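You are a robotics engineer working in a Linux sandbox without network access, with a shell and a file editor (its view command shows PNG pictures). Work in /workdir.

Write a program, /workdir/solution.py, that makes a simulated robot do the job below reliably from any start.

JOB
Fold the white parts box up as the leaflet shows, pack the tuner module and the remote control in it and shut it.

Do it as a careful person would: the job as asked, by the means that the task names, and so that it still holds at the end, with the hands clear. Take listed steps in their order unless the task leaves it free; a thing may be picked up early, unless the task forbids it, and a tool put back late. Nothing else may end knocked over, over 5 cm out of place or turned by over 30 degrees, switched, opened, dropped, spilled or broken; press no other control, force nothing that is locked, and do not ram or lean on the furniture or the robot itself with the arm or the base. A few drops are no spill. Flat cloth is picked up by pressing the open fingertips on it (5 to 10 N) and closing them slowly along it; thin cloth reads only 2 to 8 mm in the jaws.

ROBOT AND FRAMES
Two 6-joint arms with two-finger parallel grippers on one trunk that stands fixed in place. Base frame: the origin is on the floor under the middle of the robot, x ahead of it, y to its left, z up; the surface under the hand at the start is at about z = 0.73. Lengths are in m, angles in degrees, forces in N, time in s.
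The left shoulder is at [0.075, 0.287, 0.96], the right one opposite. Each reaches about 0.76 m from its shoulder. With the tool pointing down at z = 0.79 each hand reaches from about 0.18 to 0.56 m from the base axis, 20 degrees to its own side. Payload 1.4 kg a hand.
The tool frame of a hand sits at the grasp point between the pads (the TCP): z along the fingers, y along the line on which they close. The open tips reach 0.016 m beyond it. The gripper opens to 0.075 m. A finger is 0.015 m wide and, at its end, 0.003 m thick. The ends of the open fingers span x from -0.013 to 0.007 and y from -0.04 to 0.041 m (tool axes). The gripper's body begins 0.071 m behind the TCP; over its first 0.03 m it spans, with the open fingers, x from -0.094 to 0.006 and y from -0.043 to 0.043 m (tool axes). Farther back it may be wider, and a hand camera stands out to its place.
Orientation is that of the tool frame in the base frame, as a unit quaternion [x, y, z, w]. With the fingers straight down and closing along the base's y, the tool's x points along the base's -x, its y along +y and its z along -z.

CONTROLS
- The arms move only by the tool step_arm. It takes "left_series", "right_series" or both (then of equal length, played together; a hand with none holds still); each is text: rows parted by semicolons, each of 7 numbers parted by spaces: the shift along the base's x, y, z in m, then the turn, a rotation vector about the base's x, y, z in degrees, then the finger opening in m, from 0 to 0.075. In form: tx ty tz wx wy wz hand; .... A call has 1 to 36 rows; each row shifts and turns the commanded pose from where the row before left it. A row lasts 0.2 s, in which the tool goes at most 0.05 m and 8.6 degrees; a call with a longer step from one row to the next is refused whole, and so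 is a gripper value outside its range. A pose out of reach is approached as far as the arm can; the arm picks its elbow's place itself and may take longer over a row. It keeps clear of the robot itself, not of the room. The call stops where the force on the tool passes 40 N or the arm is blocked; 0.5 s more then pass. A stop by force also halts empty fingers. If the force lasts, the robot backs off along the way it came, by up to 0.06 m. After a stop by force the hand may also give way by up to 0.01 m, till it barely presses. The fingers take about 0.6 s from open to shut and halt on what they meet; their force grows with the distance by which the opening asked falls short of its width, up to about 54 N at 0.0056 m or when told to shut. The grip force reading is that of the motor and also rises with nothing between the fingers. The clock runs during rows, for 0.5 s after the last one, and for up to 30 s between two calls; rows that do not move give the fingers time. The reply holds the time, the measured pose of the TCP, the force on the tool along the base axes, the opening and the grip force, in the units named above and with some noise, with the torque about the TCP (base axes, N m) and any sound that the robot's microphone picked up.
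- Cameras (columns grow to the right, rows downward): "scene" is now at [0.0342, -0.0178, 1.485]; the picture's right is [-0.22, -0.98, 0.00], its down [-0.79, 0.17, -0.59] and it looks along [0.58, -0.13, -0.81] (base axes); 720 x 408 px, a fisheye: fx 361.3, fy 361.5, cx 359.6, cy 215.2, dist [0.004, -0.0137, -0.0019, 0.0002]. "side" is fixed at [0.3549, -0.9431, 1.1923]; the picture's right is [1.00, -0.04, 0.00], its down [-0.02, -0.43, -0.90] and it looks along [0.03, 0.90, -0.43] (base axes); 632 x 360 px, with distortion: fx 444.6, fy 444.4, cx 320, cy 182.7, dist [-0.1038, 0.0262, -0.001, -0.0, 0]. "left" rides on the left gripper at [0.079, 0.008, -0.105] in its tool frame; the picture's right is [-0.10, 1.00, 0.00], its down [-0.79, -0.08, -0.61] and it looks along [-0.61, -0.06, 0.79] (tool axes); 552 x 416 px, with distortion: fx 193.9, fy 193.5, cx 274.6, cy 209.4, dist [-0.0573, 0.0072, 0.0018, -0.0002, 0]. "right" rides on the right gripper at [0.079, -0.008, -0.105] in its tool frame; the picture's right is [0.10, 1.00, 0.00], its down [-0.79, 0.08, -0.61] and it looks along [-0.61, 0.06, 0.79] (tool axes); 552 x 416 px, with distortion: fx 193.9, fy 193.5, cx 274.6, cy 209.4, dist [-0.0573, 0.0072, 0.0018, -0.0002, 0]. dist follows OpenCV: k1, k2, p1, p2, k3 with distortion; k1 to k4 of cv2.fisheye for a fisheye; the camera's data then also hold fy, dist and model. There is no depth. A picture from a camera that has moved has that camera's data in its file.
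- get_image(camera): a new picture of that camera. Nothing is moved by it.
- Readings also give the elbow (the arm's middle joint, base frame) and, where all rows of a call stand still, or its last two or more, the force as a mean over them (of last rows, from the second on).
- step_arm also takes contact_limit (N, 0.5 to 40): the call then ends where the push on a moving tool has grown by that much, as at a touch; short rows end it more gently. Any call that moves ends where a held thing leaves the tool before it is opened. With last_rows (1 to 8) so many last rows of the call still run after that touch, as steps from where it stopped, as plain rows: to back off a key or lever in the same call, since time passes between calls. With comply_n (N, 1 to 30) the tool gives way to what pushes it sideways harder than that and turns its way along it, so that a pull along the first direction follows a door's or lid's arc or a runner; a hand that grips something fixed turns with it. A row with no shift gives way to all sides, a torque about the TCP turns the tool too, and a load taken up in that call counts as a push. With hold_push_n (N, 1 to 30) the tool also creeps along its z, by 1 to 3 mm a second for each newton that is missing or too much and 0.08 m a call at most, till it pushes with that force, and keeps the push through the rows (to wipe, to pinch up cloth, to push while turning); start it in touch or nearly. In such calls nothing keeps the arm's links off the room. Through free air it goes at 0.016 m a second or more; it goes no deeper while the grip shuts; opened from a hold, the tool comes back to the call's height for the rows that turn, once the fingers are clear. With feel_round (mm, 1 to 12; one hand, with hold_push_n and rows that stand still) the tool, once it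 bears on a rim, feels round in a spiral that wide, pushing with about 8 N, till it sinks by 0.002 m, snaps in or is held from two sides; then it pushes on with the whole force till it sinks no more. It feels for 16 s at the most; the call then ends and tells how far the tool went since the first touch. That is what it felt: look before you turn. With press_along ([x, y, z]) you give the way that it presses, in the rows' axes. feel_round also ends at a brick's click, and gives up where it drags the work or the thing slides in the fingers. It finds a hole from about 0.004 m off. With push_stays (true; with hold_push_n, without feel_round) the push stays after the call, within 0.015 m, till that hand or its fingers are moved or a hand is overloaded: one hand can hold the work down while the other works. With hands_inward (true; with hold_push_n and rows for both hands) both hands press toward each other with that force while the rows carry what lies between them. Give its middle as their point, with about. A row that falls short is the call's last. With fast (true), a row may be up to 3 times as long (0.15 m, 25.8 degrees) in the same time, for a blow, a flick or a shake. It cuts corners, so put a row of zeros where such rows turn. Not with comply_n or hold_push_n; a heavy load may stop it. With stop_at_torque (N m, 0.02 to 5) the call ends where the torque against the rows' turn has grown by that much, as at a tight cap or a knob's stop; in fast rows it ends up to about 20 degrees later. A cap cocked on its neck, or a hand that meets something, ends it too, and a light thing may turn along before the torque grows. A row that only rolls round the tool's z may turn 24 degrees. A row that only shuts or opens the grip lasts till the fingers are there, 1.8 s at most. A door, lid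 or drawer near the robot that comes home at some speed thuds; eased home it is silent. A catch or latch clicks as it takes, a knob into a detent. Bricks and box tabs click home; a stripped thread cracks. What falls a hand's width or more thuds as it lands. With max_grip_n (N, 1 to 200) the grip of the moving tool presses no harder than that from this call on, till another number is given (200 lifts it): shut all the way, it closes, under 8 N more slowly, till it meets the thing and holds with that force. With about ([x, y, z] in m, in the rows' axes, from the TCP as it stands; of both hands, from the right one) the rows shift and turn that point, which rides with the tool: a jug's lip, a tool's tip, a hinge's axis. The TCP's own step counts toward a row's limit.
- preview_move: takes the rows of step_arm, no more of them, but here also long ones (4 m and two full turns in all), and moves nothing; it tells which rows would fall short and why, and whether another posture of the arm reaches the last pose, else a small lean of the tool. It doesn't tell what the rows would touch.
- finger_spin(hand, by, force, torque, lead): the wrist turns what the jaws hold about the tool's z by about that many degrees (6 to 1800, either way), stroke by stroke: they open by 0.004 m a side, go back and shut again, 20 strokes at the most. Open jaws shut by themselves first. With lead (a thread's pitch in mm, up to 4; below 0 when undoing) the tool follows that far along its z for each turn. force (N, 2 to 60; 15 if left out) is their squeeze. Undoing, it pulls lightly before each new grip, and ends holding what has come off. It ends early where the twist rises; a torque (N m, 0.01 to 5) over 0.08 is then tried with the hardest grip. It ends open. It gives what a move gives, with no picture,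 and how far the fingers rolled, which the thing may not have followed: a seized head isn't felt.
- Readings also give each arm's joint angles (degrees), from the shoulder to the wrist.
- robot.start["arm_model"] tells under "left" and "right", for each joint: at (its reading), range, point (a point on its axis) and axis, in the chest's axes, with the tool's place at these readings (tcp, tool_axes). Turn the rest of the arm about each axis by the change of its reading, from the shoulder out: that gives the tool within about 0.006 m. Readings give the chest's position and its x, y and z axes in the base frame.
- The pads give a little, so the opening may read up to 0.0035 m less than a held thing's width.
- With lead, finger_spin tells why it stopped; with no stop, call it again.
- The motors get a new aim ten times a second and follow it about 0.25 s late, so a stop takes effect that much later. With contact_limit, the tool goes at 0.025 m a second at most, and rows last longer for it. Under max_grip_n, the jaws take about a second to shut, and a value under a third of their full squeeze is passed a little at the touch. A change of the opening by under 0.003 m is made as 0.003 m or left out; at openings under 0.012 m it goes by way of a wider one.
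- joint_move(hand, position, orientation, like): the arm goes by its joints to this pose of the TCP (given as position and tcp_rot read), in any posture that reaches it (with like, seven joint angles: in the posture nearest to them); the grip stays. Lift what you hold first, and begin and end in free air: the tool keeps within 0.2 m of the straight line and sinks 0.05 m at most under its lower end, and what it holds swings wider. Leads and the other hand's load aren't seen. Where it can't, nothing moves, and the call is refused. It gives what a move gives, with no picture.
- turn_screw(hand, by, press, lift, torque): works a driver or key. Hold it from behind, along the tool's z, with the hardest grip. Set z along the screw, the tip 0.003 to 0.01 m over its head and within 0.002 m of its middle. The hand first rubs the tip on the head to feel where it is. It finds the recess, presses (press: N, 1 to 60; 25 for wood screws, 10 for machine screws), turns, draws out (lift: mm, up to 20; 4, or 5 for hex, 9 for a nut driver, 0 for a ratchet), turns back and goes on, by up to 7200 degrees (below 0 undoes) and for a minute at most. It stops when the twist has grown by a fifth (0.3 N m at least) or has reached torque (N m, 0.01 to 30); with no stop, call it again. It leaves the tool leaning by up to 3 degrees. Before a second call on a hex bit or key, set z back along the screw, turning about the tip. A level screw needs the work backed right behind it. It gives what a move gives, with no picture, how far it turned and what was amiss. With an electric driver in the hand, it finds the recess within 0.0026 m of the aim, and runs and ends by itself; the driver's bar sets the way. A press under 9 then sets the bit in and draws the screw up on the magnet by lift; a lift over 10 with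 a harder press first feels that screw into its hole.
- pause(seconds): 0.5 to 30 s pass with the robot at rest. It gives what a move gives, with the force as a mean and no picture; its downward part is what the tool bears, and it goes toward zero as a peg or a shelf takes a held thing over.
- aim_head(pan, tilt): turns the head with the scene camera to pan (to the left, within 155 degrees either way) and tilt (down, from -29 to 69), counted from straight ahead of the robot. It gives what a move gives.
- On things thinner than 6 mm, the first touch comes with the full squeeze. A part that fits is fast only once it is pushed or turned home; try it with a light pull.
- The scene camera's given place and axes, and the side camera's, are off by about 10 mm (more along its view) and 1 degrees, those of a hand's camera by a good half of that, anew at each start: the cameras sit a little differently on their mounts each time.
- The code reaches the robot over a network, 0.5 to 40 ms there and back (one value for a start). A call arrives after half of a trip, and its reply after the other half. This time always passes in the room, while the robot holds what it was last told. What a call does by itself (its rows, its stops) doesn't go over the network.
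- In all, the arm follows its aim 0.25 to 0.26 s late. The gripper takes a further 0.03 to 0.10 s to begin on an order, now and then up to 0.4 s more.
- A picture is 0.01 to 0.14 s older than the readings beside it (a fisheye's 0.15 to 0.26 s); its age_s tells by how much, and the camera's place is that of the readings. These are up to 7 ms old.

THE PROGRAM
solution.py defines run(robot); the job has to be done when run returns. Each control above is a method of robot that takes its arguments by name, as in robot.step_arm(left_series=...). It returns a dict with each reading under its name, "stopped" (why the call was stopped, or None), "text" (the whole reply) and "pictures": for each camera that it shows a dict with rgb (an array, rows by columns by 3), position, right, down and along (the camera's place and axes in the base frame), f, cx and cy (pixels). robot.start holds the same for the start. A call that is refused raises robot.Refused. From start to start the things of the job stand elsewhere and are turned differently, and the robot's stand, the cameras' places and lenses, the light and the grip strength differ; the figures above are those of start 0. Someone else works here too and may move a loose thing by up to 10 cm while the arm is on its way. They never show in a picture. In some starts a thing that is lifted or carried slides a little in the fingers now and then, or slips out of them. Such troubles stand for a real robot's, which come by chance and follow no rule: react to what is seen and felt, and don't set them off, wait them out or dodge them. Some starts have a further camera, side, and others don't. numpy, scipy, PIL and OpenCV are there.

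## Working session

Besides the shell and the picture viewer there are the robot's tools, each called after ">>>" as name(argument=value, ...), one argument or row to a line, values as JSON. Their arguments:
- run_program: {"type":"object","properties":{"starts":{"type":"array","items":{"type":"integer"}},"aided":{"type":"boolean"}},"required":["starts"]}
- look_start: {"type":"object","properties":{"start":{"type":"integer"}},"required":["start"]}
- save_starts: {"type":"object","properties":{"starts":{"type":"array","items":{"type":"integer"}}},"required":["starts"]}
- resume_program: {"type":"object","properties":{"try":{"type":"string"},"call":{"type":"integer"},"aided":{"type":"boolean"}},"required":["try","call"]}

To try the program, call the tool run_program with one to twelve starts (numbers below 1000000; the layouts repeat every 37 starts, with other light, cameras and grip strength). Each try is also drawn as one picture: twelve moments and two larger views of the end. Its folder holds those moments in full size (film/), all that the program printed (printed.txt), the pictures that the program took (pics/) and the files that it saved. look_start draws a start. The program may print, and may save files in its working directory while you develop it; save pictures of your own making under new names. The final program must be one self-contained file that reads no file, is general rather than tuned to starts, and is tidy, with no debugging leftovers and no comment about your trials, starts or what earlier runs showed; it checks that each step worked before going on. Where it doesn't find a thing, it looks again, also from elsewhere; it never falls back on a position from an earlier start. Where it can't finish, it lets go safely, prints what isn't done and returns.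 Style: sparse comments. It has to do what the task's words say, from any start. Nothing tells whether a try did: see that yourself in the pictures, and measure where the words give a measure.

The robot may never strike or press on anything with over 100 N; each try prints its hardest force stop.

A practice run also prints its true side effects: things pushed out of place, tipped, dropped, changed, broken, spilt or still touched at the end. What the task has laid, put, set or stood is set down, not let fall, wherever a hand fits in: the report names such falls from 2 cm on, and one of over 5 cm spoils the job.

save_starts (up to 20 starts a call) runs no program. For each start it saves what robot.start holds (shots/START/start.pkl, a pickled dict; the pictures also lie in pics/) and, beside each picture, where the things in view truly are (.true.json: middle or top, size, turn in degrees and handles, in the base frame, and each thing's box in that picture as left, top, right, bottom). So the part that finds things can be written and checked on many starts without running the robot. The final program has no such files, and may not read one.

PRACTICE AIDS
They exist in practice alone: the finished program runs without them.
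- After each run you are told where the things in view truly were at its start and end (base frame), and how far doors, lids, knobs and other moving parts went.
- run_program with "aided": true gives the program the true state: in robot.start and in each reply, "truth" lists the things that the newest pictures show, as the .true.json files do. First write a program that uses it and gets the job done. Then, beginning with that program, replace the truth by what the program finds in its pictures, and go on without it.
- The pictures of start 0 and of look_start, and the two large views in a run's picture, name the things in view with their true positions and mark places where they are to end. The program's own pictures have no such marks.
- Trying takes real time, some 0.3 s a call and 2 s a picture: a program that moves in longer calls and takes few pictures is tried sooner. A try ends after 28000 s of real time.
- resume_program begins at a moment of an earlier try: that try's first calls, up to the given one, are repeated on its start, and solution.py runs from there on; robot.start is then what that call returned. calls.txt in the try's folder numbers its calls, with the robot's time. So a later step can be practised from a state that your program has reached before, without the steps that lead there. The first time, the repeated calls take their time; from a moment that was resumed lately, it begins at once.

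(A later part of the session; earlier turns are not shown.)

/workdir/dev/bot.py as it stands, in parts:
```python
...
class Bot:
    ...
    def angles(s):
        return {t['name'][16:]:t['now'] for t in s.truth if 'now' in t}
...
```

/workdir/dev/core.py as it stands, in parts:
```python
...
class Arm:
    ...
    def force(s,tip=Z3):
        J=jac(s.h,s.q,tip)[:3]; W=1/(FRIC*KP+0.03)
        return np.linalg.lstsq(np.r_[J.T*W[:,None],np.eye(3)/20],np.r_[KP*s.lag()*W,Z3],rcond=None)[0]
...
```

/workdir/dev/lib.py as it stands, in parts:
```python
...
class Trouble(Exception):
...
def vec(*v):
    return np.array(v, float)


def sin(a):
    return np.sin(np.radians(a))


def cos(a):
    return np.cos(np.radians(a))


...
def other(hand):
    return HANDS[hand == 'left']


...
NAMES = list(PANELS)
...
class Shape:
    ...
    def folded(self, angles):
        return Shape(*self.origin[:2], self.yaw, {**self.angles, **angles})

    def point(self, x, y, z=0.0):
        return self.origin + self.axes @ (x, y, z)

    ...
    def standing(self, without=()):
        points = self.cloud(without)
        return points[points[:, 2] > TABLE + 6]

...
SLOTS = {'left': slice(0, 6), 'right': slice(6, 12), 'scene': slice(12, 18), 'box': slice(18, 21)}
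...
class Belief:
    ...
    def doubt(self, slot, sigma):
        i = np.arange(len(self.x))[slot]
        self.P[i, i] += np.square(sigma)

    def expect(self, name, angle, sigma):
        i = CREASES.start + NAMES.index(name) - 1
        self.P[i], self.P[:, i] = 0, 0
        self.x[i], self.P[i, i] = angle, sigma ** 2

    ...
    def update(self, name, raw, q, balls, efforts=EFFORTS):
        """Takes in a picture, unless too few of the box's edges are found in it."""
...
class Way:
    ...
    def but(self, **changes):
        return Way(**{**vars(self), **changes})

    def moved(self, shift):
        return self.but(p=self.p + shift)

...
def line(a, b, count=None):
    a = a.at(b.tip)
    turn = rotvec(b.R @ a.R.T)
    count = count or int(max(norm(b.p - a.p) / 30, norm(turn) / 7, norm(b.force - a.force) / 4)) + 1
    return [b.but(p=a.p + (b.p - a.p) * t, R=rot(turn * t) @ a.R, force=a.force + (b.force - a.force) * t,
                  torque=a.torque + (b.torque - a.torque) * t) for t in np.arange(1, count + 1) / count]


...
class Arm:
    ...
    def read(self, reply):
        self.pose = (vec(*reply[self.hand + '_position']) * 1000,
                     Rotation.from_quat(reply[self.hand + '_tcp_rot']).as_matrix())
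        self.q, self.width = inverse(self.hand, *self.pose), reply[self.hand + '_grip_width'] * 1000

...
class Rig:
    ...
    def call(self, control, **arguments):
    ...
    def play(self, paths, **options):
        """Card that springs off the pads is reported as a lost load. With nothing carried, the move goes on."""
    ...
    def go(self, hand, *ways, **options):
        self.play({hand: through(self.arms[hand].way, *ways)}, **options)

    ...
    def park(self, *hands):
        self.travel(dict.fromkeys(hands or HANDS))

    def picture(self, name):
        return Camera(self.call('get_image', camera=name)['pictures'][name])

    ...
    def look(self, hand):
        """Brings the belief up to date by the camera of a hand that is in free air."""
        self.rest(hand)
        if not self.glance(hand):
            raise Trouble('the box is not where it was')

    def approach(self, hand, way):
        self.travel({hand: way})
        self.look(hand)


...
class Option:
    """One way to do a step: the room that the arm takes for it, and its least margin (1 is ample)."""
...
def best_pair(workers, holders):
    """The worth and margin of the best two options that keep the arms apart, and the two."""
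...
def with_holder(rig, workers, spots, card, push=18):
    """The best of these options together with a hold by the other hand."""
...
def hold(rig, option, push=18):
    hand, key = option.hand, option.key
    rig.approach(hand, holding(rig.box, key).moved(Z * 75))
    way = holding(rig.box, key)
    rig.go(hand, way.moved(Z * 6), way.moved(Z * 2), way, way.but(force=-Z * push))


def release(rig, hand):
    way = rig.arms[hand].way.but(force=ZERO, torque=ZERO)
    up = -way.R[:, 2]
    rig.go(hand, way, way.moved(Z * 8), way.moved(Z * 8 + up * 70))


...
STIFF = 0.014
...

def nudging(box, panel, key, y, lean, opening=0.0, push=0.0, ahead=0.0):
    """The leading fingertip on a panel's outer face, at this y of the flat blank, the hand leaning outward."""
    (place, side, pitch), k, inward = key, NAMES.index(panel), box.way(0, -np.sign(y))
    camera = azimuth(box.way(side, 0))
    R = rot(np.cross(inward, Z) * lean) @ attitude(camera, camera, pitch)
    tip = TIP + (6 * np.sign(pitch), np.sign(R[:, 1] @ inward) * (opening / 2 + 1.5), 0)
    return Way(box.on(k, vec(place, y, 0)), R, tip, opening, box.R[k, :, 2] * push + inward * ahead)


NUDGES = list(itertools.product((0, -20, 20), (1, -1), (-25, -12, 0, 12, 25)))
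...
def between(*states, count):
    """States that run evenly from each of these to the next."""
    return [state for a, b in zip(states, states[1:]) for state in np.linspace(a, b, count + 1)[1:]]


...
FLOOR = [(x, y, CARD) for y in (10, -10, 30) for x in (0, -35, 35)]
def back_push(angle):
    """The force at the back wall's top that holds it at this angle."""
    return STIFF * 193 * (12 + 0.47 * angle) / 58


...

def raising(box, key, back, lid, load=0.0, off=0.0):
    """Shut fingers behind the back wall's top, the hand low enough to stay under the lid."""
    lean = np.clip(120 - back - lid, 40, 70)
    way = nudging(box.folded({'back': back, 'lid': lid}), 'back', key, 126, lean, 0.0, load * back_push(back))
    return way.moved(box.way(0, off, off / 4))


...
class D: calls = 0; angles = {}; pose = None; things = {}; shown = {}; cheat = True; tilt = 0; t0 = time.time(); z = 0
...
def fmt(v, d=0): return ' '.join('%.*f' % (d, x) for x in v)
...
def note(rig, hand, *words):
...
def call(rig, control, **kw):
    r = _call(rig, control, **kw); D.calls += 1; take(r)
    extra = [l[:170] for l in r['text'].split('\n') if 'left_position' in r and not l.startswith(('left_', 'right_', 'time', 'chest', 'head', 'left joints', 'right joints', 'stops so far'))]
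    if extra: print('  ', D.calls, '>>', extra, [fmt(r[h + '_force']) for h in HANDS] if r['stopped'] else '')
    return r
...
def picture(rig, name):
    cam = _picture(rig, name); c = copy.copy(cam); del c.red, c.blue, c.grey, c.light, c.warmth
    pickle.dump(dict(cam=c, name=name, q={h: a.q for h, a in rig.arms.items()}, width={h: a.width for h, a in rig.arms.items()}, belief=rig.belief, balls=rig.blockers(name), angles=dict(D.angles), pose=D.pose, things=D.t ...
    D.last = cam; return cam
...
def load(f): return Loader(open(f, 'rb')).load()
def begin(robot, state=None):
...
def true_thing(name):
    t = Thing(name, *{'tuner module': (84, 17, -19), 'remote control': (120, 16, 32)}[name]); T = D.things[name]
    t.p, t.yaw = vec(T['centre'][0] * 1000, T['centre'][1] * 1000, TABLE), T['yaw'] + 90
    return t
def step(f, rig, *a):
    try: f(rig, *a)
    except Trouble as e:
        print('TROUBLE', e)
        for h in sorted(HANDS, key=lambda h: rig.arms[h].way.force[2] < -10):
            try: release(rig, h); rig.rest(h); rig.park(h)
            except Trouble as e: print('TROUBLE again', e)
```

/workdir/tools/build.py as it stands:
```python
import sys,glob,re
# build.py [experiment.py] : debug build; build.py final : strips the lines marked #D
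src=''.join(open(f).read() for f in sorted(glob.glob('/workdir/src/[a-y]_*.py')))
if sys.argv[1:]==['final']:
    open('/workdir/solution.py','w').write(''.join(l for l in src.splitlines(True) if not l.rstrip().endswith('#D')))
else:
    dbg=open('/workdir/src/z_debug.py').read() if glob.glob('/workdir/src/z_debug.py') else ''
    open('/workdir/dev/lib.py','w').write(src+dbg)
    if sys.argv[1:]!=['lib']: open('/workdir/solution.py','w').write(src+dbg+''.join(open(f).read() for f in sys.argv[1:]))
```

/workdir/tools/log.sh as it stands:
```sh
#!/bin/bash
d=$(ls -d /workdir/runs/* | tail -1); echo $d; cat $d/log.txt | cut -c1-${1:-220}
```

```bash
cd /workdir; python - <<'EOF'
s=open('src/g_walls.py').read()
s=s.replace('''def nudging(box, panel, key, y, lean, opening=0.0, push=0.0, ahead=0.0):
    """The leading fingertip on a panel's outer face, at this y of the flat blank, the hand leaning outward."""
    (place, side, pitch), k, inward = key, NAMES.index(panel), box.way(0, -np.sign(y))
''','''def nudging(box, panel, key, y, lean, opening=0.0, push=0.0, ahead=0.0, facing=1):
    """The leading fingertip on a panel's outer face, at this y of the flat blank, the hand leaning outward."""
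    (place, side, pitch), k, inward = key, NAMES.index(panel), box.way(0, facing)
''')
open('src/g_walls.py','w').write(s)
s=open('src/i_lid.py').read()
i=s.index("def raising")
s=s[:i]+'''def raising(box, key, back, lid, load=0.0, off=0.0, most=70):
    """Shut fingers behind the back wall's top, the hand low enough to stay under the lid."""
    lean = np.clip(120 - back - lid, 40, most)
    way = nudging(box.folded({'back': back, 'lid': lid}), 'back', key, 126, lean, 0.0, load * back_push(back), facing=-1)
    return way.moved(box.way(0, off, off / 4 + (70 - most) * 3))


def plan_raise(rig, box):
    states = [(20, 15, 0, 160, 40), (20, 15, 0, 130), (20, 15), (60, 15, 1), (90, 15, 1.4)]
    workers = [Option(rig, hand, key, [raising(box, key, *state) for state in states], [], abs(key[0]) / 100 + abs(key[2]) / 60)
               for hand in HANDS for key in NUDGES]
    return with_holder(rig, workers, FLOOR, box.folded({'back': 90, 'lid': 22}).standing())


def raise_back(rig):
    """Holds the back wall upright till its crease has set."""
    margin, worker, holder = plan_raise(rig, rig.box)
    if margin < 0:
        raise Trouble('the back wall is out of reach')
    hand, key = worker.hand, worker.key
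    note(rig, None, 'RAISE', hand, key, holder.key, round(margin, 2))  #D

    def way(*state):
        return raising(rig.box, key, *state)
    rig.park(hand)
    hold(rig, holder)
    rig.approach(hand, way(rig.box.angles['back'], rig.box.angles['lid'], 0, 160, 40))
    back, lid = rig.box.angles['back'], rig.box.angles['lid']
    rig.go(hand, *(way(back, lid, 0, off) for off in (130, 60, 30, 15, 6)))
    note(rig, hand, 'under')  #D
    rig.play({hand: [way(*state) for state in between((back, lid, 0), (back + 15, lid, 1), (75, lid, 1), (90, lid, 1.4), count=5)]})
    note(rig, hand, 'raised')  #D
    rig.call('pause', seconds=15)
    rig.play({hand: [way(*state) for state in between((90, lid, 1.4, 0), (48, lid, 0, 0), (48, lid, 0, 110), count=8)]})
    note(rig, hand, 'away')  #D
    rig.belief.doubt(SLOTS['box'], (3, 3, 1.5))
    rig.belief.expect('back', 48, 4)
    rig.belief.expect('lid', lid + 2, 7)
    rig.look(hand)
    release(rig, holder.hand)


def shutting(box, key, back, lid, ahead=0.0, load=0.0):
    """A fingertip on the lid, close to its crease, pushing forward with a given force and down as far as needed."""
    lean, reach = np.interp(back + lid, (70, 125, 150), (50, 28, 18)), np.interp(lid, (25, 55), (24, 27))
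    way = nudging(box.folded({'back': back, 'lid': lid}), 'lid', key, 129.7 + reach, lean, facing=-1)
    down = max((2.2 * lid * load / reach - ahead * cos(lid)) / max(sin(lid), 0.7), 0)
    return way.but(force=box.way(0, -ahead, -down))


def stopping(box, key, off=0.0, push=0.0):
    """Shut fingers at the outside of the front wall."""
    return nudging(box, 'front', key, -119, 32, 0.0, push).moved(box.way(0, -off))


def tucking(box, key, lid, flap, load=0.0, off=0.0):
    """A fingertip that sticks to the flap and pushes it toward the lid's crease."""
    box, k, reach = box.folded({'back': 90, 'lid': lid, 'flap': flap}), NAMES.index('flap'), 31
    way = nudging(box, 'flap', key, 262.6 + reach, np.interp(lid + flap, (105, 170), (22, 50)))
    push = load * STIFF * 175 * (12 + 0.47 * flap) / reach
    drag = (push * (reach + 133 * cos(flap)) - 30 * load) / (133 * sin(flap))
    return way.but(force=box.R[k] @ (0, -drag, push)).moved(-box.R[k, :, 2] * off)


def closing(box, key, lid, push=0.0):
    """The hand that tucked the flap, now on the lid's front."""
    return nudging(box.folded({'back': 90, 'lid': lid}), 'lid', key, 240, 20, 0.0, push)


def plan_lid(rig, box):
    states = [(48, 15), (86, 38, 2.5, 0.7), (90, 58, 5, 1), (90, 75, 1, 1)]
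    found = [(-np.inf, -9, None, None)]
    for hand in HANDS:
        workers = [Option(rig, hand, key, [shutting(box, key, *state) for state in states], [], abs(key[2]) / 60)
                   for key in NUDGES if key[0] == 0]
        helpers = [Option(rig, other(hand), key, [stopping(box, key), tucking(box, key, 52, 50, 0, 45),
                                                  tucking(box, key, 73, 108, 1), closing(box, key, 90, 10)], [], abs(key[2]) / 60)
                   for key in NUDGES if key[0] == 0]
        found.append(best_pair(workers, helpers))
    return max(found, key=lambda f: f[0])[1:]


def shut_lid(rig):
    """One hand brings the lid over, close to its crease, so that the back wall is up before the wings come down.
    The other keeps the box from sliding, and then tucks in the flap, whose spring is what holds the lid shut."""
    margin, worker, second = plan_lid(rig, rig.box)
    if margin < 0:
        raise Trouble('the lid is out of reach')
    hand, helper, key = worker.hand, second.hand, second.key
    note(rig, None, 'LID', hand, worker.key, key, round(margin, 2))  #D

    def entry(off):
        return shutting(rig.box, worker.key, rig.box.angles['back'], rig.box.angles['lid']).moved(rig.box.way(0, off, off / 4))
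    rig.approach(helper, stopping(rig.box, key, 15).moved(Z * 50))
    rig.go(helper, stopping(rig.box, key, 10), stopping(rig.box, key, 3), stopping(rig.box, key))
    rig.approach(hand, entry(100))
    rig.go(hand, entry(40), entry(20), entry(10), entry(3))
    box, back, lid = rig.box, rig.box.angles['back'], rig.box.angles['lid']
    states = between((back, lid, 0, 0), (max(back, 70), max(lid, 26), 1.5, 0.3), (88, max(lid, 34), 2.6, 0.8),
                     (90, max(lid, 50), 3, 1.1), (90, max(lid, 52), 1, 1.05), count=6)
    rig.play({hand: [shutting(box, worker.key, *state) for state in states],
              helper: [stopping(box, key, 0, state[2] * 0.7) for state in states]})
    note(rig, hand, 'over')  #D
    rig.belief.expect('back', 90, 1)
    rig.belief.expect('lid', 52, 8)
    rig.belief.doubt(SLOTS['box'], (2, 3, 1))
    rig.go(helper, stopping(box, key, 8), stopping(box, key, 55).moved(Z * 40), tucking(box, key, 52, box.angles['flap'], 0, 45))
    rig.look(helper)
    note(rig, helper, 'looked', rig.box.angles['lid'], rig.box.angles['flap'])  #D
    seen, lid, flap = rig.box, rig.box.angles['lid'], rig.box.angles['flap']
    rig.go(helper, tucking(seen, key, lid, flap, 0, 12), tucking(seen, key, lid, flap, 0, 3))
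    states = [(lid, flap, 0), (lid + 1, flap + 10, 0.7), (57, 85, 1), (60, 110, 1), (68, 110, 0.9), (74, 107, 0.8)]
    for a, b in zip(states, states[1:]):
        tucks = [tucking(seen, key, *state) for state in between(a, b, count=5)]
        rig.play({helper: tucks, hand: [shutting(box, worker.key, 90, state[0], max(tuck.force @ box.way(0, 1), 0) + 0.8, 1)
                                        for state, tuck in zip(between(a, b, count=5), tucks)]})
        note(rig, helper, fmt(b)); note(rig, hand, '')  #D
    rig.picture('scene')  #D
    rig.play({helper: line(rig.arms[helper].way, tucking(seen, key, 73, 107, 0, 14), 6),
              hand: line(rig.arms[hand].way, shutting(box, worker.key, 90, 75, 1, 1), 6)})
    note(rig, hand, 'tucked')  #D
    rig.go(helper, tucking(seen, key, 73, 107, 0, 25).moved(Z * 45), closing(seen, key, 65), closing(seen, key, 72))
    states = between((74, 0.5), (88, 3), (90, 10), count=6)
    rig.play({helper: [closing(seen, key, *state) for state in states],
              hand: [shutting(box, worker.key, 90, state[0], 2, 0.8) for state in states]})
    note(rig, helper, 'shut')  #D
    rig.call('pause', seconds=15)
    release(rig, hand)
    note(rig, helper, 'one off')  #D
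    rig.go(helper, closing(seen, key, 90, 2), closing(seen, key, 90), closing(seen, key, 88), closing(seen, key, 86))
    note(rig, helper, 'eased')  #D
    release(rig, helper)
    note(rig, helper, 'both off')  #D
    rig.belief.expect('lid', 89, 3)
    rig.belief.expect('flap', 90, 1)
    rig.park()
    rig.call('pause', seconds=20)  #D
    rig.picture('scene')  #D
    note(rig, None, 'end', D.angles)  #D
'''
open('src/i_lid.py','w').write(s)
EOF
cat > exp/e.py <<'EOF'
def run(robot):
    rig = begin(robot, ('046_start7', 306))
    step(fold, rig, 'flap', 44, 54)
    step(fold_ear, rig, 'right back ear', 78)
    step(fold_ear, rig, 'left back ear', 78)
    step(lift_lid, rig)
    if D.angles['back'] + D.angles['lid'] < 30: return
    step(raise_back, rig)
    if D.angles['back'] < 40: return
    step(pack, rig, true_thing('tuner module'))
    step(pack, rig, true_thing('remote control'))
    step(shut_lid, rig)
EOF
ls runs/046_start7/st | sort -n | grep -E '^30' | tr '\n' ' '
python tools/build.py exp/e.py; cat > /tmp/t.py <<'EOF'
import sys; sys.path.insert(0,'/workdir/dev')
from lib import *
rig = Rig.__new__(Rig); a, d = load('/workdir/runs/046_start7/st/353.pkl'); vars(rig).update(a)
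for k, v in d.items(): setattr(D, k, v)
box=rig.box.folded({'flap':50})
for f,*a in (plan_lift,), (plan_raise,),(plan_lid,):
    m,w,h=f(rig,box,*a); print(m,w and (w.hand,w.key,w.margin,h.key,h.margin))
for st in [(52,50,0),(53,60,.7),(57,85,1),(60,110,1),(74,107,.8)]:
    w=tucking(box,(0,1,0),*st); f=w.force@box.axes; v=shutting(box,(0,1,0),90,st[0],max(f[1],0)+.8,1); print(st,(w.p-box.origin)@box.axes,f,w.R[:,2]@box.axes,w.tip, v.force@box.axes)
EOF
python /tmp/t.py | sed 's/np.float64//g'
```

```text
300.pkl 302.pkl 303.pkl 305.pkl 306.pkl 307.pkl 308.pkl 309.pkl 0.3643201836322607 ('right', ['left wing', 50, 1, 58], (0.8492563133325888), ((35, -10, 3.0), (90.0), 25, -45), (0.3643201836322607))
0.1374689126377689 ('right', (0, 1, 0), (0.1374689126377689), ((0, -10, 3.0), (90.0), 25, 45), (0.29166847557602643))
1 ('right', (0, 1, 0), 1.2, (0, 1, 0), 1.2)
(52, 50, 0) [  0.  -63.9 136.5] [0. 0. 0.] [-0.   0.4 -0.9] [ 0.  -1.5 15. ] [ 0.  -0.8 -4.8]
(53, 60, 0.7) [  0.  -63.8 128.9] [-0.   2.4 -1.4] [ 0.   0.4 -0.9] [ 0.  -1.5 15. ] [ 0.  -3.2 -3. ]
(57, 85, 1) [  0.  -60.2 108.6] [-0.   3.9 -1.7] [ 0.   0.6 -0.8] [ 0.  -1.5 15. ] [-0.  -4.7 -2.5]
(60, 110, 1) [ -0.  -50.5  95.9] [ 0.   4.8 -1.7] [ 0.   0.8 -0.6] [ 0.  -1.5 15. ] [ 0.  -5.6 -2.4]
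(74, 107, 0.8) [  0.  -57.2  65.3] [ 0.   3.9 -0.4] [ 0.   0.8 -0.6] [ 0.  -1.5 15. ] [-0.  -4.7 -4.9]
```

```bash
cd /workdir; sed -i 's/(68, 110, 0.9), (74, 107, 0.8)\]/(67, 110, 0.9), (73, 107, 0.8)]/' src/i_lid.py; python tools/build.py exp/e.py
```

```text
(no output)
```

>>> resume_program(
  try="046_start7",
  call=306,
  aided=true,
)

```text
start 7: the program ran to its end; ended at 991 s after 145 calls; force stops 0; side effects: none; picture: runs/055_start7/film.png
truly, at the start (base frame, m): white parts box middle [0.389, 0.016, 0.731], turned 176.0 degrees; tuner module middle [0.52, 0.301, 0.738], turned 4.0 degrees; white parts box inside top [0.389, 0.014, 0.733], turned 176.0 degrees; remote control middle [0.381, -0.438, 0.738], turned 114.0 degrees; white parts box right front ear middle [0.271, 0.122, 0.731], turned to -0.0 degrees (shut 90.0, open 0.0); white parts box front wall middle [0.396, 0.116, 0.731], turned to -0.0 degrees (shut 90.0, open 0.0); white parts box right side middle [0.263, 0.025, 0.731], turned to -0.0 degrees (shut 90.0, open 0.0); white parts box wall top middle [0.398, 0.149, 0.731], turned to -0.0 degrees (shut 90.0, open 0.0); white parts box inner wall middle [0.401, 0.181, 0.731], turned to -0.0 degrees (shut 90.0, open 0.0); white parts box right lid wing middle [0.261, -0.175, 0.731], turned to 0.0 degrees (shut 90.0, open 0.0); white parts box right back ear middle [0.257, -0.072, 0.731], turned to 0.0 degrees (shut 90.0, open 0.0); white parts box lid middle [0.375, -0.18, 0.731], turned to -0.0 degrees (shut 90.0, open 0.0); white parts box back wall middle [0.381, -0.085, 0.731], turned to -0.0 degrees (shut 90.0, open 0.0); white parts box lid flap middle [0.368, -0.27, 0.731], turned to -0.0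 degrees (shut 90.0, open 0.0); white parts box left front ear middle [0.521, 0.104, 0.731], turned to -0.0 degrees (shut 90.0, open 0.0); white parts box left side middle [0.514, 0.007, 0.731], turned to 0.0 degrees (shut 90.0, open 0.0)
truly, at the end (base frame, m): white parts box middle [0.389, 0.005, 0.731], turned 176.0 degrees; tuner module middle [0.388, 0.024, 0.741], turned 86.0 degrees; white parts box inside top [0.389, 0.003, 0.733], turned 176.0 degrees; remote control middle [0.388, -0.03, 0.741], turned 86.0 degrees; white parts box lid middle [0.383, -0.09, 0.84], turned to 53.9 degrees (shut 90.0, open 0.0); white parts box lid flap middle [0.384, -0.07, 0.929], turned to 0.7 degrees (shut 90.0, open 0.0); white parts box right lid wing middle [0.296, -0.062, 0.839], turned to 98.7 degrees (shut 90.0, open 0.0); green magnet ring middle [0.288, -0.586, 0.745], turned -78.0 degrees; white parts box right front ear middle [0.327, 0.077, 0.76], turned to 89.6 degrees (shut 90.0, open 0.0); white parts box wall top middle [0.394, 0.073, 0.79], turned to 80.0 degrees (shut 90.0, open 0.0); white parts box back wall middle [0.383, -0.086, 0.753], turned to 49.0 degrees (shut 90.0, open 0.0); spacer ring middle [0.388, -0.585, 0.745], turned -90.0 degrees; white parts box front wall middle [0.394, 0.076, 0.761], turned to 89.6 degrees (shut 90.0, open 0.0); white parts box left lid wing middle [0.473, -0.074, 0.839], turned to 99.6 degrees (shut 90.0, open 0.0); white parts box right back ear middle [0.318, -0.059, 0.76], turned to 89.5 degrees (shut 90.0, open 0.0); white parts box inner wall middle [0.394, 0.069, 0.762], turned to 99.2 degrees (shut 90.0, open 0.0)
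truly, parts that move: white parts box right front ear turns from 90 (shut) to 0 (open) degrees: -0 at the start, -0 to 89.9 on the way, 89.6 at the end; white parts box front wall turns from 90 (shut) to 0 (open) degrees: -0 at the start, -0 to 89.9 on the way, 89.6 at the end; white parts box right side turns from 90 (shut) to 0 (open) degrees: -0 at the start, -0 to 90.7 on the way, 90.5 at the end; white parts box wall top turns from 90 (shut) to 0 (open) degrees: -0 at the start, -0 to 95.8 on the way, 80 at the end; white parts box inner wall turns from 90 (shut) to 0 (open) degrees: -0 at the start, -0 to 108.1 on the way, 99.2 at the end; white parts box right lid wing turns from 90 (shut) to 0 (open) degrees: 0 at the start, 0 to 167.6 on the way, 98.7 at the end; white parts box right back ear turns from 90 (shut) to 0 (open) degrees: 0 at the start, 0 to 172 on the way, 89.5 at the end; white parts box lid turns from 90 (shut) to 0 (open) degrees: -0 at the start, -0.1 to 92.4 on the way, 53.9 at the end
```

```bash
cd /workdir; tools/log.sh 200 | sed 's/np.float64//g'
```

```text
/workdir/runs/055_start7
306 FOLD flap right [-40, -1, 0] 1.2 |
317 pinch from 0 inset 19 top 61 end 59 wait 0.0 | r tip 40 243 74 err -0 0 -1 F -1 1 3 g 75.0 |
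326 pinch from -0 inset 19 top 61 end 59 wait 0.0 | r tip 40 244 73 err 0 1 -2 F -0 1 4 g 75.0 | flap 26 | box moved -2 -3 0 tilt 0
335 pinch from 27 inset 23 top 90 end 53 wait 0.0 | r tip 42 239 74 err 2 -0 -1 F -1 1 5 g 75.0 | flap 43
337 EAR right back ear right (-1, 30, 12, 0) ((-20, -10, 3.0), (90.0), 10, 45) 1 |
346 top, wait 8.0 | r tip 85 32 23 err -7 5 -1 F 3 1 6 g 15.7 | RBear 172
348 up | r tip 35 94 83 err 0 0 -2 F 1 0 1 g 56.9 | RBear 103
351 nudged | r tip 96 30 42 err -1 0 -0 F -3 1 1 g 40.2 | Rside 91
352 left | r tip 112 31 84 err -0 1 -1 F 1 1 3 g 39.9 |
354 EAR left back ear right (-1, 30, 12, 0) ((20, -25, 3.0), (90.0), 10, -45) 1 |
362 top, wait 8.0 | r tip -85 33 25 err 8 5 1 F -1 -1 -2 g 15.9 | LBear 172
364 up | r tip -33 93 84 err 1 -0 -1 F 0 -1 -0 g 56.9 | LBear 103
367 nudged | r tip -96 32 33 err 1 2 -9 F 4 -0 0 g 40.3 | LBear 101
368 left | r tip -111 32 78 err 1 2 -7 F -0 1 3 g 39.9 |
370 LIFT right ['left wing', 50, 1, 58] ((35, -10, 3.0), (90.0), 25, -45) 0.34 |
379 bent | r tip -87 139 78 err 1 -1 2 F 0 0 1 g 2.1 | lid 50 back 7
380 upright | r tip -87 119 112 err 1 10 -5 F 1 -4 4 g 2.1 | lid 16 back 44
382 let go | r tip -79 123 166 err 0 2 -3 F 1 -1 4 g 30.2 | back 15
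   384 VISION right True 0.65 -3.2 -3.3 0.6 {'lid': '12/16', 'back': '23/15'}
386 RAISE right (0, 1, 0) ((0, -10, 3.0), (130.0), 25, 45) 0.14 |
394 under | r tip -0 131 18 err -0 1 1 F 0 -2 -1 g 0.0 | lid 24 back 19
395 raised | r tip 2 73 56 err 2 -0 -0 F -0 -5 -2 g 0.0 | lid 18 back 87
397 away | r tip -0 219 67 err -0 0 -1 F -0 1 1 g 0.0 | lid 21 back 45
400 PACK tuner module left (0, 0, 20) 1.2 |
405 grasped | l tip -112 -301 5 err 2 -0 -1 F 0 -0 1 g 41.3 |
410 put | l tip 2 -19 9 err 2 0 0 F -1 0 -8 g 41.3 |
411 free {'name': 'tuner module', 'centre': [0.387, 0.03, 0.741], 'size': [0.042, 0.084, 0.017], 'yaw': 87.0, 'tilt': 0, 'foot_top_z': [0.733, 0.75]} | l tip -1 -21 88 err -1 -2 -1 F 1 -0 3 g 49.4 |
411 PACK remote control right (0, 0, 20) 1.2 |
416 grasped | r tip -17 445 5 err 2 -0 -1 F -0 -0 0 g 41.7 |
421 put | r tip 3 34 8 err 3 2 -1 F -0 -0 -7 g 41.5 | RBear 99 LBear 98
422 free {'name': 'remote control', 'centre': [0.388, -0.024, 0.741], 'size': [0.042, 0.12, 0.016], 'yaw': 87.0, 'tilt': 0, 'foot_top_z': [0.733, 0.749]} | r tip -0 33 86 err -0 1 -3 F 0 0 4 g 48.5 |
422 LID right (0, 1, 0) (0, 1, 0) 1 |
431 over | r tip -1 48 78 err -1 -3 0 F 0 -1 -6 g 0.0 HOLD 2.2 | lid 50 back 91
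434 looked 50.27742844928227 43.99772160152102 | l tip 2 -70 182 err 0 0 0 F -0 0 -0 g 0.0 HOLD 4.6 |
436 51 54 1 | l tip 0 -60 136 err 0 3 -0 F -0 3 -3 g 0.0 HOLD 0.6 | flap 53
436  | r tip -1 47 78 err -1 -4 1 F 0 -2 -2 g 0.0 HOLD 3.3 |
437 57 85 1 | l tip 1 -62 108 err 1 -1 -0 F -1 5 -2 g 0.0 HOLD 2.5 | lid 59 flap 80
437  | r tip -0 44 76 err -1 -5 -0 F 0 -4 -3 g 0.0 HOLD 4.3 |
438 60 110 1 | l tip 1 -52 93 err 1 -2 -3 F -1 5 -1 g 0.0 HOLD 2.1 | RBear 95 lid 72 back 86 flap 85 LBear 94 | box moved 2 -4 -1 tilt 0
438  | r tip 0 39 76 err -0 -9 2 F 0 -4 -3 g 0.0 HOLD 4.9 |
439 67 110 1 | l tip 1 -53 92 err 1 1 11 F -1 6 -4 g 0.0 HOLD 5.7 | RBear 93 LBear 92
439  | r tip 0 39 76 err -0 -8 4 F -0 -4 -5 g 0.0 HOLD 5.8 |
440 73 107 1 | l tip 1 -53 91 err 1 4 23 F -2 7 -7 g 0.0 HOLD 7.9 | RBear 90 LBear 90
440  | r tip 0 40 75 err -1 -6 6 F -0 -5 -8 g 0.0 |
442 tucked | r tip -1 40 65 err -1 -5 -3 F 0 0 -6 g 0.0 | lid 87 flap 42
444 shut | l tip 5 -43 62 err 5 -5 1 F -1 1 -12 g 0.0 HOLD 7.2 | lid 91 flap -10
446 one off | l tip 5 -44 59 err 5 -5 -2 F -0 1 -11 g 0.0 | flap -36
447 eased | l tip 4 -39 68 err 4 -1 -1 F -0 0 1 g 0.0 | flap -5
448 both off | l tip 0 -62 141 err 0 1 -1 F -0 -1 3 g 0.0 | lid 67 flap -3
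451 end {'right front ear': 89.6, 'front': 89.6, 'right side': 90.5, 'top': 80.0, 'inner': 99.2, 'right wing': 98.7, 'right back ear': 89.5, 'lid': 53.9, 'back': 49.0, 'flap': 0.7, 'left front ear': 8
```

```bash
cd /workdir; python - <<'EOF'
s=open('src/i_lid.py').read()
i=s.index("def shutting")
s=s[:i]+'''def shutting(box, key, back, lid, ahead=0.0, load=0.0):
    """A fingertip on the lid, close to its crease, pushing forward with a given force and down as far as needed."""
    lean, reach = np.interp(back + lid, (70, 125, 150), (50, 28, 18)), np.interp(lid, (25, 55), (24, 27))
    way = nudging(box.folded({'back': back, 'lid': lid}), 'lid', key, 129.7 + reach, lean, facing=-1)
    down = max((2.2 * lid * load / reach - ahead * cos(lid)) / max(sin(lid), 0.7), 0)
    return way.but(force=box.way(0, -ahead, -down))


def stopping(box, key, off=0.0, push=0.0):
    """Shut fingers at the outside of the front wall."""
    return nudging(box, 'front', key, -119, 32, 0.0, push).moved(box.way(0, -off))


def tucking(box, key, lid, flap, load=0.0, off=0.0):
    """The side of a finger against the flap's edge, pushing it toward the lid's crease."""
    box = box.folded({'back': 90, 'lid': lid, 'flap': flap})
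    way = nudging(box, 'flap', key, 312, np.interp(flap, (55, 112), (0, 24)))
    toward = box.point(0, 71.5, 75) - way.p
    push = load * STIFF * 175 * (12 + 0.47 * flap) / (133 * 49.6 * sin(flap))
    return way.but(tip=vec(-3, way.tip[1] * 3, 5), force=toward * push).moved(box.way(0, -off))


def closing(box, key, lid, push=0.0):
    """The hand that tucked the flap, now on the lid's front."""
    return nudging(box.folded({'back': 90, 'lid': lid}), 'lid', key, 240, 20, 0.0, push)


def plan_lid(rig, box):
    states = [(48, 15), (86, 38, 2.5, 0.7), (90, 58, 3, 1), (90, 80, 3, 2.2)]
    found = [(-np.inf, -9, None, None)]
    for hand in HANDS:
        workers = [Option(rig, hand, key, [shutting(box, key, *state) for state in states], [], abs(key[2]) / 60)
                   for key in NUDGES if key[0] == 0]
        helpers = [Option(rig, other(hand), key, [stopping(box, key), tucking(box, key, 60, 50, 0, 30),
                                                  tucking(box, key, 60, 112, 1), closing(box, key, 90, 10)], [], abs(key[2]) / 60)
                   for key in NUDGES if key[0] == 0]
        found.append(best_pair(workers, helpers))
    return max(found, key=lambda f: f[0])[1:]


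def shut_lid(rig):
    """One hand brings the lid over, close to its crease, so that the back wall is up before the wings come down.
    The other keeps the box from sliding, and then tucks in the flap, whose spring is what holds the lid shut."""
    margin, worker, second = plan_lid(rig, rig.box)
    if margin < 0:
        raise Trouble('the lid is out of reach')
    hand, helper, key = worker.hand, second.hand, second.key
    note(rig, None, 'LID', hand, worker.key, key, round(margin, 2))  #D

    def entry(off):
        return shutting(rig.box, worker.key, rig.box.angles['back'], rig.box.angles['lid']).moved(rig.box.way(0, off, off / 4))
    rig.approach(helper, stopping(rig.box, key, 15).moved(Z * 50))
    rig.go(helper, stopping(rig.box, key, 10), stopping(rig.box, key, 3), stopping(rig.box, key))
    rig.approach(hand, entry(100))
    rig.go(hand, entry(40), entry(20), entry(10), entry(3))
    box, back, lid = rig.box, rig.box.angles['back'], rig.box.angles['lid']
    half = np.clip(110 - box.angles['flap'], 56, 66)
    states = between((back, lid, 0, 0), (max(back, 70), max(lid, 26), 1.5, 0.3), (88, max(lid, 34), 2.6, 0.8),
                     (90, max(lid, 48), 3, 1.1), (90, half, 2, 1.05), count=6)
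    rig.play({hand: [shutting(box, worker.key, *state) for state in states],
              helper: [stopping(box, key, 0, state[2] * 0.7) for state in states]})
    note(rig, hand, 'over')  #D
    rig.belief.expect('back', 90, 1)
    rig.belief.expect('lid', half, 8)
    rig.belief.doubt(SLOTS['box'], (2, 3, 1))
    rig.go(helper, stopping(box, key, 8), stopping(box, key, 60).moved(Z * 20), tucking(box, key, half, box.angles['flap'], 0, 35))
    rig.look(helper)
    note(rig, helper, 'looked', rig.box.angles['lid'], rig.box.angles['flap'])  #D
    seen, lid, flap = rig.box, rig.box.angles['lid'], rig.box.angles['flap']
    rig.go(helper, tucking(seen, key, lid, flap, 0, 12), tucking(seen, key, lid, flap, 0, 3))
    states = [(lid, flap, 0), (lid, flap + 12, 0.7), (59, 85, 1), (58, 112, 1.1), (61, 112, 1)]
    for a, b in zip(states, states[1:]):
        rig.play({helper: [tucking(seen, key, *state) for state in between(a, b, count=6)],
                  hand: [shutting(box, worker.key, 90, state[0] + half - lid, 2 + 1.5 * state[2], 1 + 0.25 * state[2])
                         for state in between(a, b, count=6)]})
        note(rig, helper, fmt(b)); note(rig, hand, '')  #D
    rig.picture('scene')  #D
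    for state in (70, 3.7, 1.8), (76, 3.7, 2), (80, 3.5, 2.2):
        rig.play({hand: line(rig.arms[hand].way, shutting(box, worker.key, 90, *state), 5)})
        note(rig, hand, fmt(state)); note(rig, helper, '')  #D
    free = tucking(seen, key, 61, 112, 0, 18).moved(Z * 6)
    rig.play({helper: line(rig.arms[helper].way, free, 6), hand: line(rig.arms[hand].way, shutting(box, worker.key, 90, 80, 2, 1.3), 6)})
    note(rig, hand, 'tucked')  #D
    if D.angles['flap'] < 88: return  #D
    rig.go(helper, free.moved(seen.way(0, -10, 50)), closing(seen, key, 65), closing(seen, key, 74))
    states = between((78, 0.5), (88, 3), (90, 10), count=6)
    rig.play({helper: [closing(seen, key, *state) for state in states],
              hand: [shutting(box, worker.key, 90, state[0], 2.5, 1) for state in states]})
    note(rig, helper, 'shut')  #D
    rig.call('pause', seconds=15)
    release(rig, hand)
    note(rig, helper, 'one off')  #D
    rig.go(helper, closing(seen, key, 90, 2), closing(seen, key, 90), closing(seen, key, 88), closing(seen, key, 86))
    note(rig, helper, 'eased')  #D
    release(rig, helper)
    note(rig, helper, 'both off')  #D
    rig.belief.expect('lid', 89, 3)
    rig.belief.expect('flap', 90, 1)
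    rig.park()
    rig.call('pause', seconds=20)  #D
    rig.picture('scene')  #D
    note(rig, None, 'end', {n: D.angles[n] for n in ('back', 'lid', 'flap')})  #D
'''
open('src/i_lid.py','w').write(s)
EOF
cat > exp/e.py <<'EOF'
def run(robot):
    rig = begin(robot, ('055_start7', 422))
    step(shut_lid, rig)
EOF
python tools/build.py exp/e.py; cat > /tmp/t.py <<'EOF'
import sys; sys.path.insert(0,'/workdir/dev')
from lib import *
rig = Rig.__new__(Rig); a, d = load('/workdir/runs/055_start7/st/422.pkl'); vars(rig).update(a)
for k, v in d.items(): setattr(D, k, v)
box=rig.box
m,w,h=plan_lid(rig,box); print(m,w and (w.hand,w.key,w.margin,h.key,h.margin))
for st in [(66,44,0),(66,56,.7),(59,85,1),(58,112,1.1),(61,112,1)]:
    w=tucking(box,(0,1,0),*st); f=w.force@box.axes; v=shutting(box,(0,1,0),90,st[0],2+1.5*st[2],1+.25*st[2]); print(st,(w.p-box.origin)@box.axes,f,w.R[:,2]@box.axes,w.tip, v.force@box.axes)
EOF
python /tmp/t.py | sed 's/np.float64//g'
```

```text
1 ('right', (0, 1, 0), 1.2, (0, 1, 0), 1.2)
(66, 44, 0) [ -0.  -96.8  98.3] [0. 0. 0.] [ 0.  0. -1.] [-3.  -4.5  5. ] [ 0. -2. -5.]
(66, 56, 0.7) [ -0.  -92.6  88.8] [ 0.   2.  -0.2] [ 0.  0. -1.] [-3.  -4.5  5. ] [-0.  -3.  -5.6]
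(59, 85, 1) [  0.  -72.7  89.1] [-0.   2.8 -0.3] [ 0.   0.2 -1. ] [-3.  -4.5  5. ] [-0.  -3.5 -4.9]
(58, 112, 1.1) [  0.  -51.3  81.7] [-0.   3.5 -0.2] [ 0.   0.4 -0.9] [-3.  -4.5  5. ] [ 0.  -3.7 -4.8]
(61, 112, 1) [  0.  -52.2  75.3] [-0.   3.2 -0. ] [ 0.   0.4 -0.9] [-3.  -4.5  5. ] [-0.  -3.5 -5.2]
```

>>> resume_program(
  try="055_start7",
  call=422,
  aided=true,
)

```text
start 7: the program ran to its end; ended at 947 s after 22 calls; force stops 0; side effects: parts box lid is still touched; picture: runs/056_start7/film.png
truly, at the start (base frame, m): white parts box middle [0.389, 0.016, 0.731], turned 176.0 degrees; tuner module middle [0.52, 0.301, 0.738], turned 4.0 degrees; white parts box inside top [0.389, 0.014, 0.733], turned 176.0 degrees; remote control middle [0.381, -0.438, 0.738], turned 114.0 degrees; white parts box right front ear middle [0.271, 0.122, 0.731], turned to -0.0 degrees (shut 90.0, open 0.0); white parts box front wall middle [0.396, 0.116, 0.731], turned to -0.0 degrees (shut 90.0, open 0.0); white parts box right side middle [0.263, 0.025, 0.731], turned to -0.0 degrees (shut 90.0, open 0.0); white parts box wall top middle [0.398, 0.149, 0.731], turned to -0.0 degrees (shut 90.0, open 0.0); white parts box inner wall middle [0.401, 0.181, 0.731], turned to -0.0 degrees (shut 90.0, open 0.0); white parts box right lid wing middle [0.261, -0.175, 0.731], turned to 0.0 degrees (shut 90.0, open 0.0); white parts box right back ear middle [0.257, -0.072, 0.731], turned to 0.0 degrees (shut 90.0, open 0.0); white parts box lid middle [0.375, -0.18, 0.731], turned to -0.0 degrees (shut 90.0, open 0.0); white parts box back wall middle [0.381, -0.085, 0.731], turned to -0.0 degrees (shut 90.0, open 0.0); white parts box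 lid flap middle [0.368, -0.27, 0.731], turned to -0.0 degrees (shut 90.0, open 0.0); white parts box left front ear middle [0.521, 0.104, 0.731], turned to -0.0 degrees (shut 90.0, open 0.0); white parts box left side middle [0.514, 0.007, 0.731], turned to 0.0 degrees (shut 90.0, open 0.0)
truly, at the end (base frame, m): white parts box middle [0.389, 0.008, 0.731], turned 177.0 degrees; tuner module middle [0.387, 0.027, 0.741], turned 87.0 degrees; remote control middle [0.388, -0.027, 0.741], turned 87.0 degrees; white parts box wall top middle [0.393, 0.076, 0.79], turned to 81.9 degrees (shut 90.0, open 0.0); white parts box lid flap middle [0.393, 0.09, 0.786], turned to 38.3 degrees (shut 90.0, open 0.0); white parts box lid middle [0.388, 0.003, 0.794], turned to 85.3 degrees (shut 90.0, open 0.0); white parts box back wall middle [0.385, -0.063, 0.761], turned to 90.5 degrees (shut 90.0, open 0.0); white parts box front wall middle [0.393, 0.079, 0.761], turned to 89.6 degrees (shut 90.0, open 0.0); white parts box inner wall middle [0.392, 0.072, 0.762], turned to 97.3 degrees (shut 90.0, open 0.0); white parts box right front ear middle [0.326, 0.08, 0.76], turned to 89.6 degrees (shut 90.0, open 0.0); white parts box left back ear middle [0.452, -0.063, 0.761], turned to 92.8 degrees (shut 90.0, open 0.0); white parts box right back ear middle [0.318, -0.055, 0.76], turned to 92.8 degrees (shut 90.0, open 0.0); white parts box left lid wing middle [0.477, 0.003, 0.773], turned to 100.4 degrees (shut 90.0, open 0.0); white parts box right lid wing middle [0.3, 0.013, 0.773], turned to 99.3 degrees (shut 90.0, open 0.0); white parts box left side middle [0.485, 0.002, 0.761], turned to 89.6 degrees (shut 90.0, open 0.0); white parts box right side middle [0.293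, 0.013, 0.761], turned to 90.5 degrees (shut 90.0, open 0.0)
truly, parts that move: white parts box right front ear turns from 90 (shut) to 0 (open) degrees: -0 at the start, -0 to 89.6 on the way, 89.6 at the end; white parts box front wall turns from 90 (shut) to 0 (open) degrees: -0 at the start, -0 to 90.4 on the way, 89.6 at the end; white parts box right side turns from 90 (shut) to 0 (open) degrees: -0 at the start, -0 to 90.7 on the way, 90.5 at the end; white parts box wall top turns from 90 (shut) to 0 (open) degrees: -0 at the start, -0 to 81.9 on the way, 81.9 at the end; white parts box inner wall turns from 90 (shut) to 0 (open) degrees: -0 at the start, -0 to 99.6 on the way, 97.3 at the end; white parts box right lid wing turns from 90 (shut) to 0 (open) degrees: 0 at the start, 0 to 99.5 on the way, 99.3 at the end; white parts box right back ear turns from 90 (shut) to 0 (open) degrees: 0 at the start, 0 to 172 on the way, 92.8 at the end; white parts box lid turns from 90 (shut) to 0 (open) degrees: -0 at the start, -0.1 to 85.3 on the way, 85.3 at the end
```

```bash
cd /workdir; tools/log.sh 200 | sed 's/np.float64//g'
```

```text
/workdir/runs/056_start7
422 LID right (0, 1, 0) (0, 1, 0) 1 |
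431 over | r tip -1 46 77 err -1 -2 5 F 0 -3 -8 g 0.0 HOLD 0.6 | lid 53 back 91
   434 VISION left True 0.56 -1.2 -1.9 -0.5 {'lid': '68/60'}
434 looked 59.879977663308345 41.800827345611445 | l tip -0 -131 100 err 0 0 0 F 0 0 -1 g 0.0 HOLD 6.6 | lid 60
436 60 54 1 | l tip -1 -82 107 err -1 7 -1 F 0 1 -3 g 0.0 HOLD 5.5 | lid 68
436  | r tip -0 44 72 err -2 -6 -0 F 0 -1 -5 g 0.0 HOLD 1.8 |
437 59 85 1 | l tip -0 -73 90 err -0 0 1 F -0 3 1 g 0.0 HOLD 2.5 | lid 73 back 89 flap 66
437  | r tip -0 45 71 err -2 -5 -1 F -0 -1 -3 g 0.0 HOLD 0.0 |
438 58 112 1 | l tip 0 -65 81 err 0 -14 -1 F -1 8 -3 g 0.0 HOLD 3.3 | inner 98 RBear 95 lid 77 back 87 flap 77 LBear 94
438  | r tip -0 48 70 err -2 -2 -3 F 0 -2 -3 g 0.0 HOLD 4.4 |
439 61 112 1 | l tip 1 -66 77 err 1 -13 2 F -0 8 -4 g 0.0 HOLD 6.0 | top 82 flap 74
439  | r tip 1 48 69 err -1 -1 -2 F 0 -3 -5 g 0.0 HOLD 6.2 |
441 70 4 2 | r tip 1 49 69 err -1 -0 -2 F 0 -4 -8 g 0.0 HOLD 5.3 |
441  | l tip 1 -66 77 err 1 -13 2 F -0 8 -4 g 0.0 |
442 76 4 2 | r tip 0 49 68 err -1 1 0 F 0 -5 -12 g 0.0 HOLD 5.9 |
442  | l tip 1 -66 77 err 1 -13 2 F -0 8 -4 g 0.0 |
443 80 4 2 | r tip 1 50 67 err -1 2 1 F 1 -5 -16 g 0.0 HOLD 5.2 | lid 78
443  | l tip 1 -66 77 err 1 -13 2 F -0 8 -4 g 0.0 |
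444 tucked | r tip 1 45 64 err -1 -3 -2 F 0 -2 -7 g 0.0 | RBear 93 lid 85 back 90 flap 38
```

```bash
cd /workdir; python - <<'EOF'
s=open('src/i_lid.py').read()
i=s.index("def tucking"); j=s.index("def closing")
s=s[:i]+'''def tucking(box, key, y, push=0.0):
    """Shut fingers that pass just over the front wall and take the flap's edge along on their side."""
    way = nudging(box, 'base', key, -1, np.interp(y, (-90, -55), (0, 22)))
    return way.but(p=box.point(0, y, 69), tip=way.tip * (1, 2, 1), force=box.way(0, push, -0.1 * push))


'''+s[j:]
s=s.replace("""[stopping(box, key), tucking(box, key, 60, 50, 0, 30),
                                                  tucking(box, key, 60, 112, 1), closing(box, key, 90, 10)], [], abs(key[2]) / 60)""",
"""[stopping(box, key), tucking(box, key, -125), tucking(box, key, -52, 3),
                                                  closing(box, key, 90, 10)], [], abs(key[2]) / 60)""")
i=s.index("    half = np.clip"); j=s.index("    rig.call('pause', seconds=15)\n    release(rig, hand)")
s=s[:i]+'''    states = between((back, lid, 0, 0), (max(back, 70), max(lid, 26), 1.5, 0.3), (88, max(lid, 34), 2.6, 0.8),
                     (90, max(lid, 48), 3, 1.1), (90, 58, 2.5, 1.1), (90, 58, 2, 1.05), (90, 58, 1.5, 0.8), count=6)
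    rig.play({hand: [shutting(box, worker.key, *state) for state in states],
              helper: [stopping(box, key, 0, state[2] * 0.6) for state in states]})
    note(rig, hand, 'over')  #D
    rig.go(helper, stopping(box, key, 8), stopping(box, key, 50).moved(Z * 10), tucking(box, key, -128), tucking(box, key, -115))
    note(rig, helper, 'ready')  #D
    states = [(-115, 0, 0.8), (-100, 1, 0.8), (-85, 2.2, 0.85), (-70, 2.6, 0.9), (-52, 2.8, 1)]
    for a, b in zip(states, states[1:]):
        rig.play({helper: [tucking(box, key, y, push) for y, push, _ in between(a, b, count=5)],
                  hand: [shutting(box, worker.key, 90, 58, 1.5 + 0.7 * push, load) for _, push, load in between(a, b, count=5)]})
        note(rig, helper, fmt(b)); note(rig, hand, '')  #D
    rig.picture('scene')  #D
    for state in (66, 3.7, 1.6), (72, 3.7, 2), (78, 3.5, 2.3):
        rig.play({hand: line(rig.arms[hand].way, shutting(box, worker.key, 90, *state), 5)})
        note(rig, hand, fmt(state)); note(rig, helper, '')  #D
    free = tucking(box, key, -72).but(R=rig.arms[helper].way.R).moved(Z * 5)
    rig.play({helper: line(rig.arms[helper].way, free, 6), hand: line(rig.arms[hand].way, shutting(box, worker.key, 90, 80, 2, 1.1), 6)})
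    note(rig, hand, 'tucked')  #D
    if D.angles['flap'] < 88: return  #D
    seen = box
    rig.go(helper, free.moved(seen.way(0, -10, 50)), closing(seen, key, 65), closing(seen, key, 74))
    states = between((78, 0.5), (88, 3), (90, 10), count=6)
    rig.play({helper: [closing(seen, key, *state) for state in states],
              hand: [shutting(box, worker.key, 90, state[0], 2.5, 1) for state in states]})
    note(rig, helper, 'shut')  #D
'''+s[j:]
open('src/i_lid.py','w').write(s)
EOF
python tools/build.py exp/e.py
```

```text
(no output)
```

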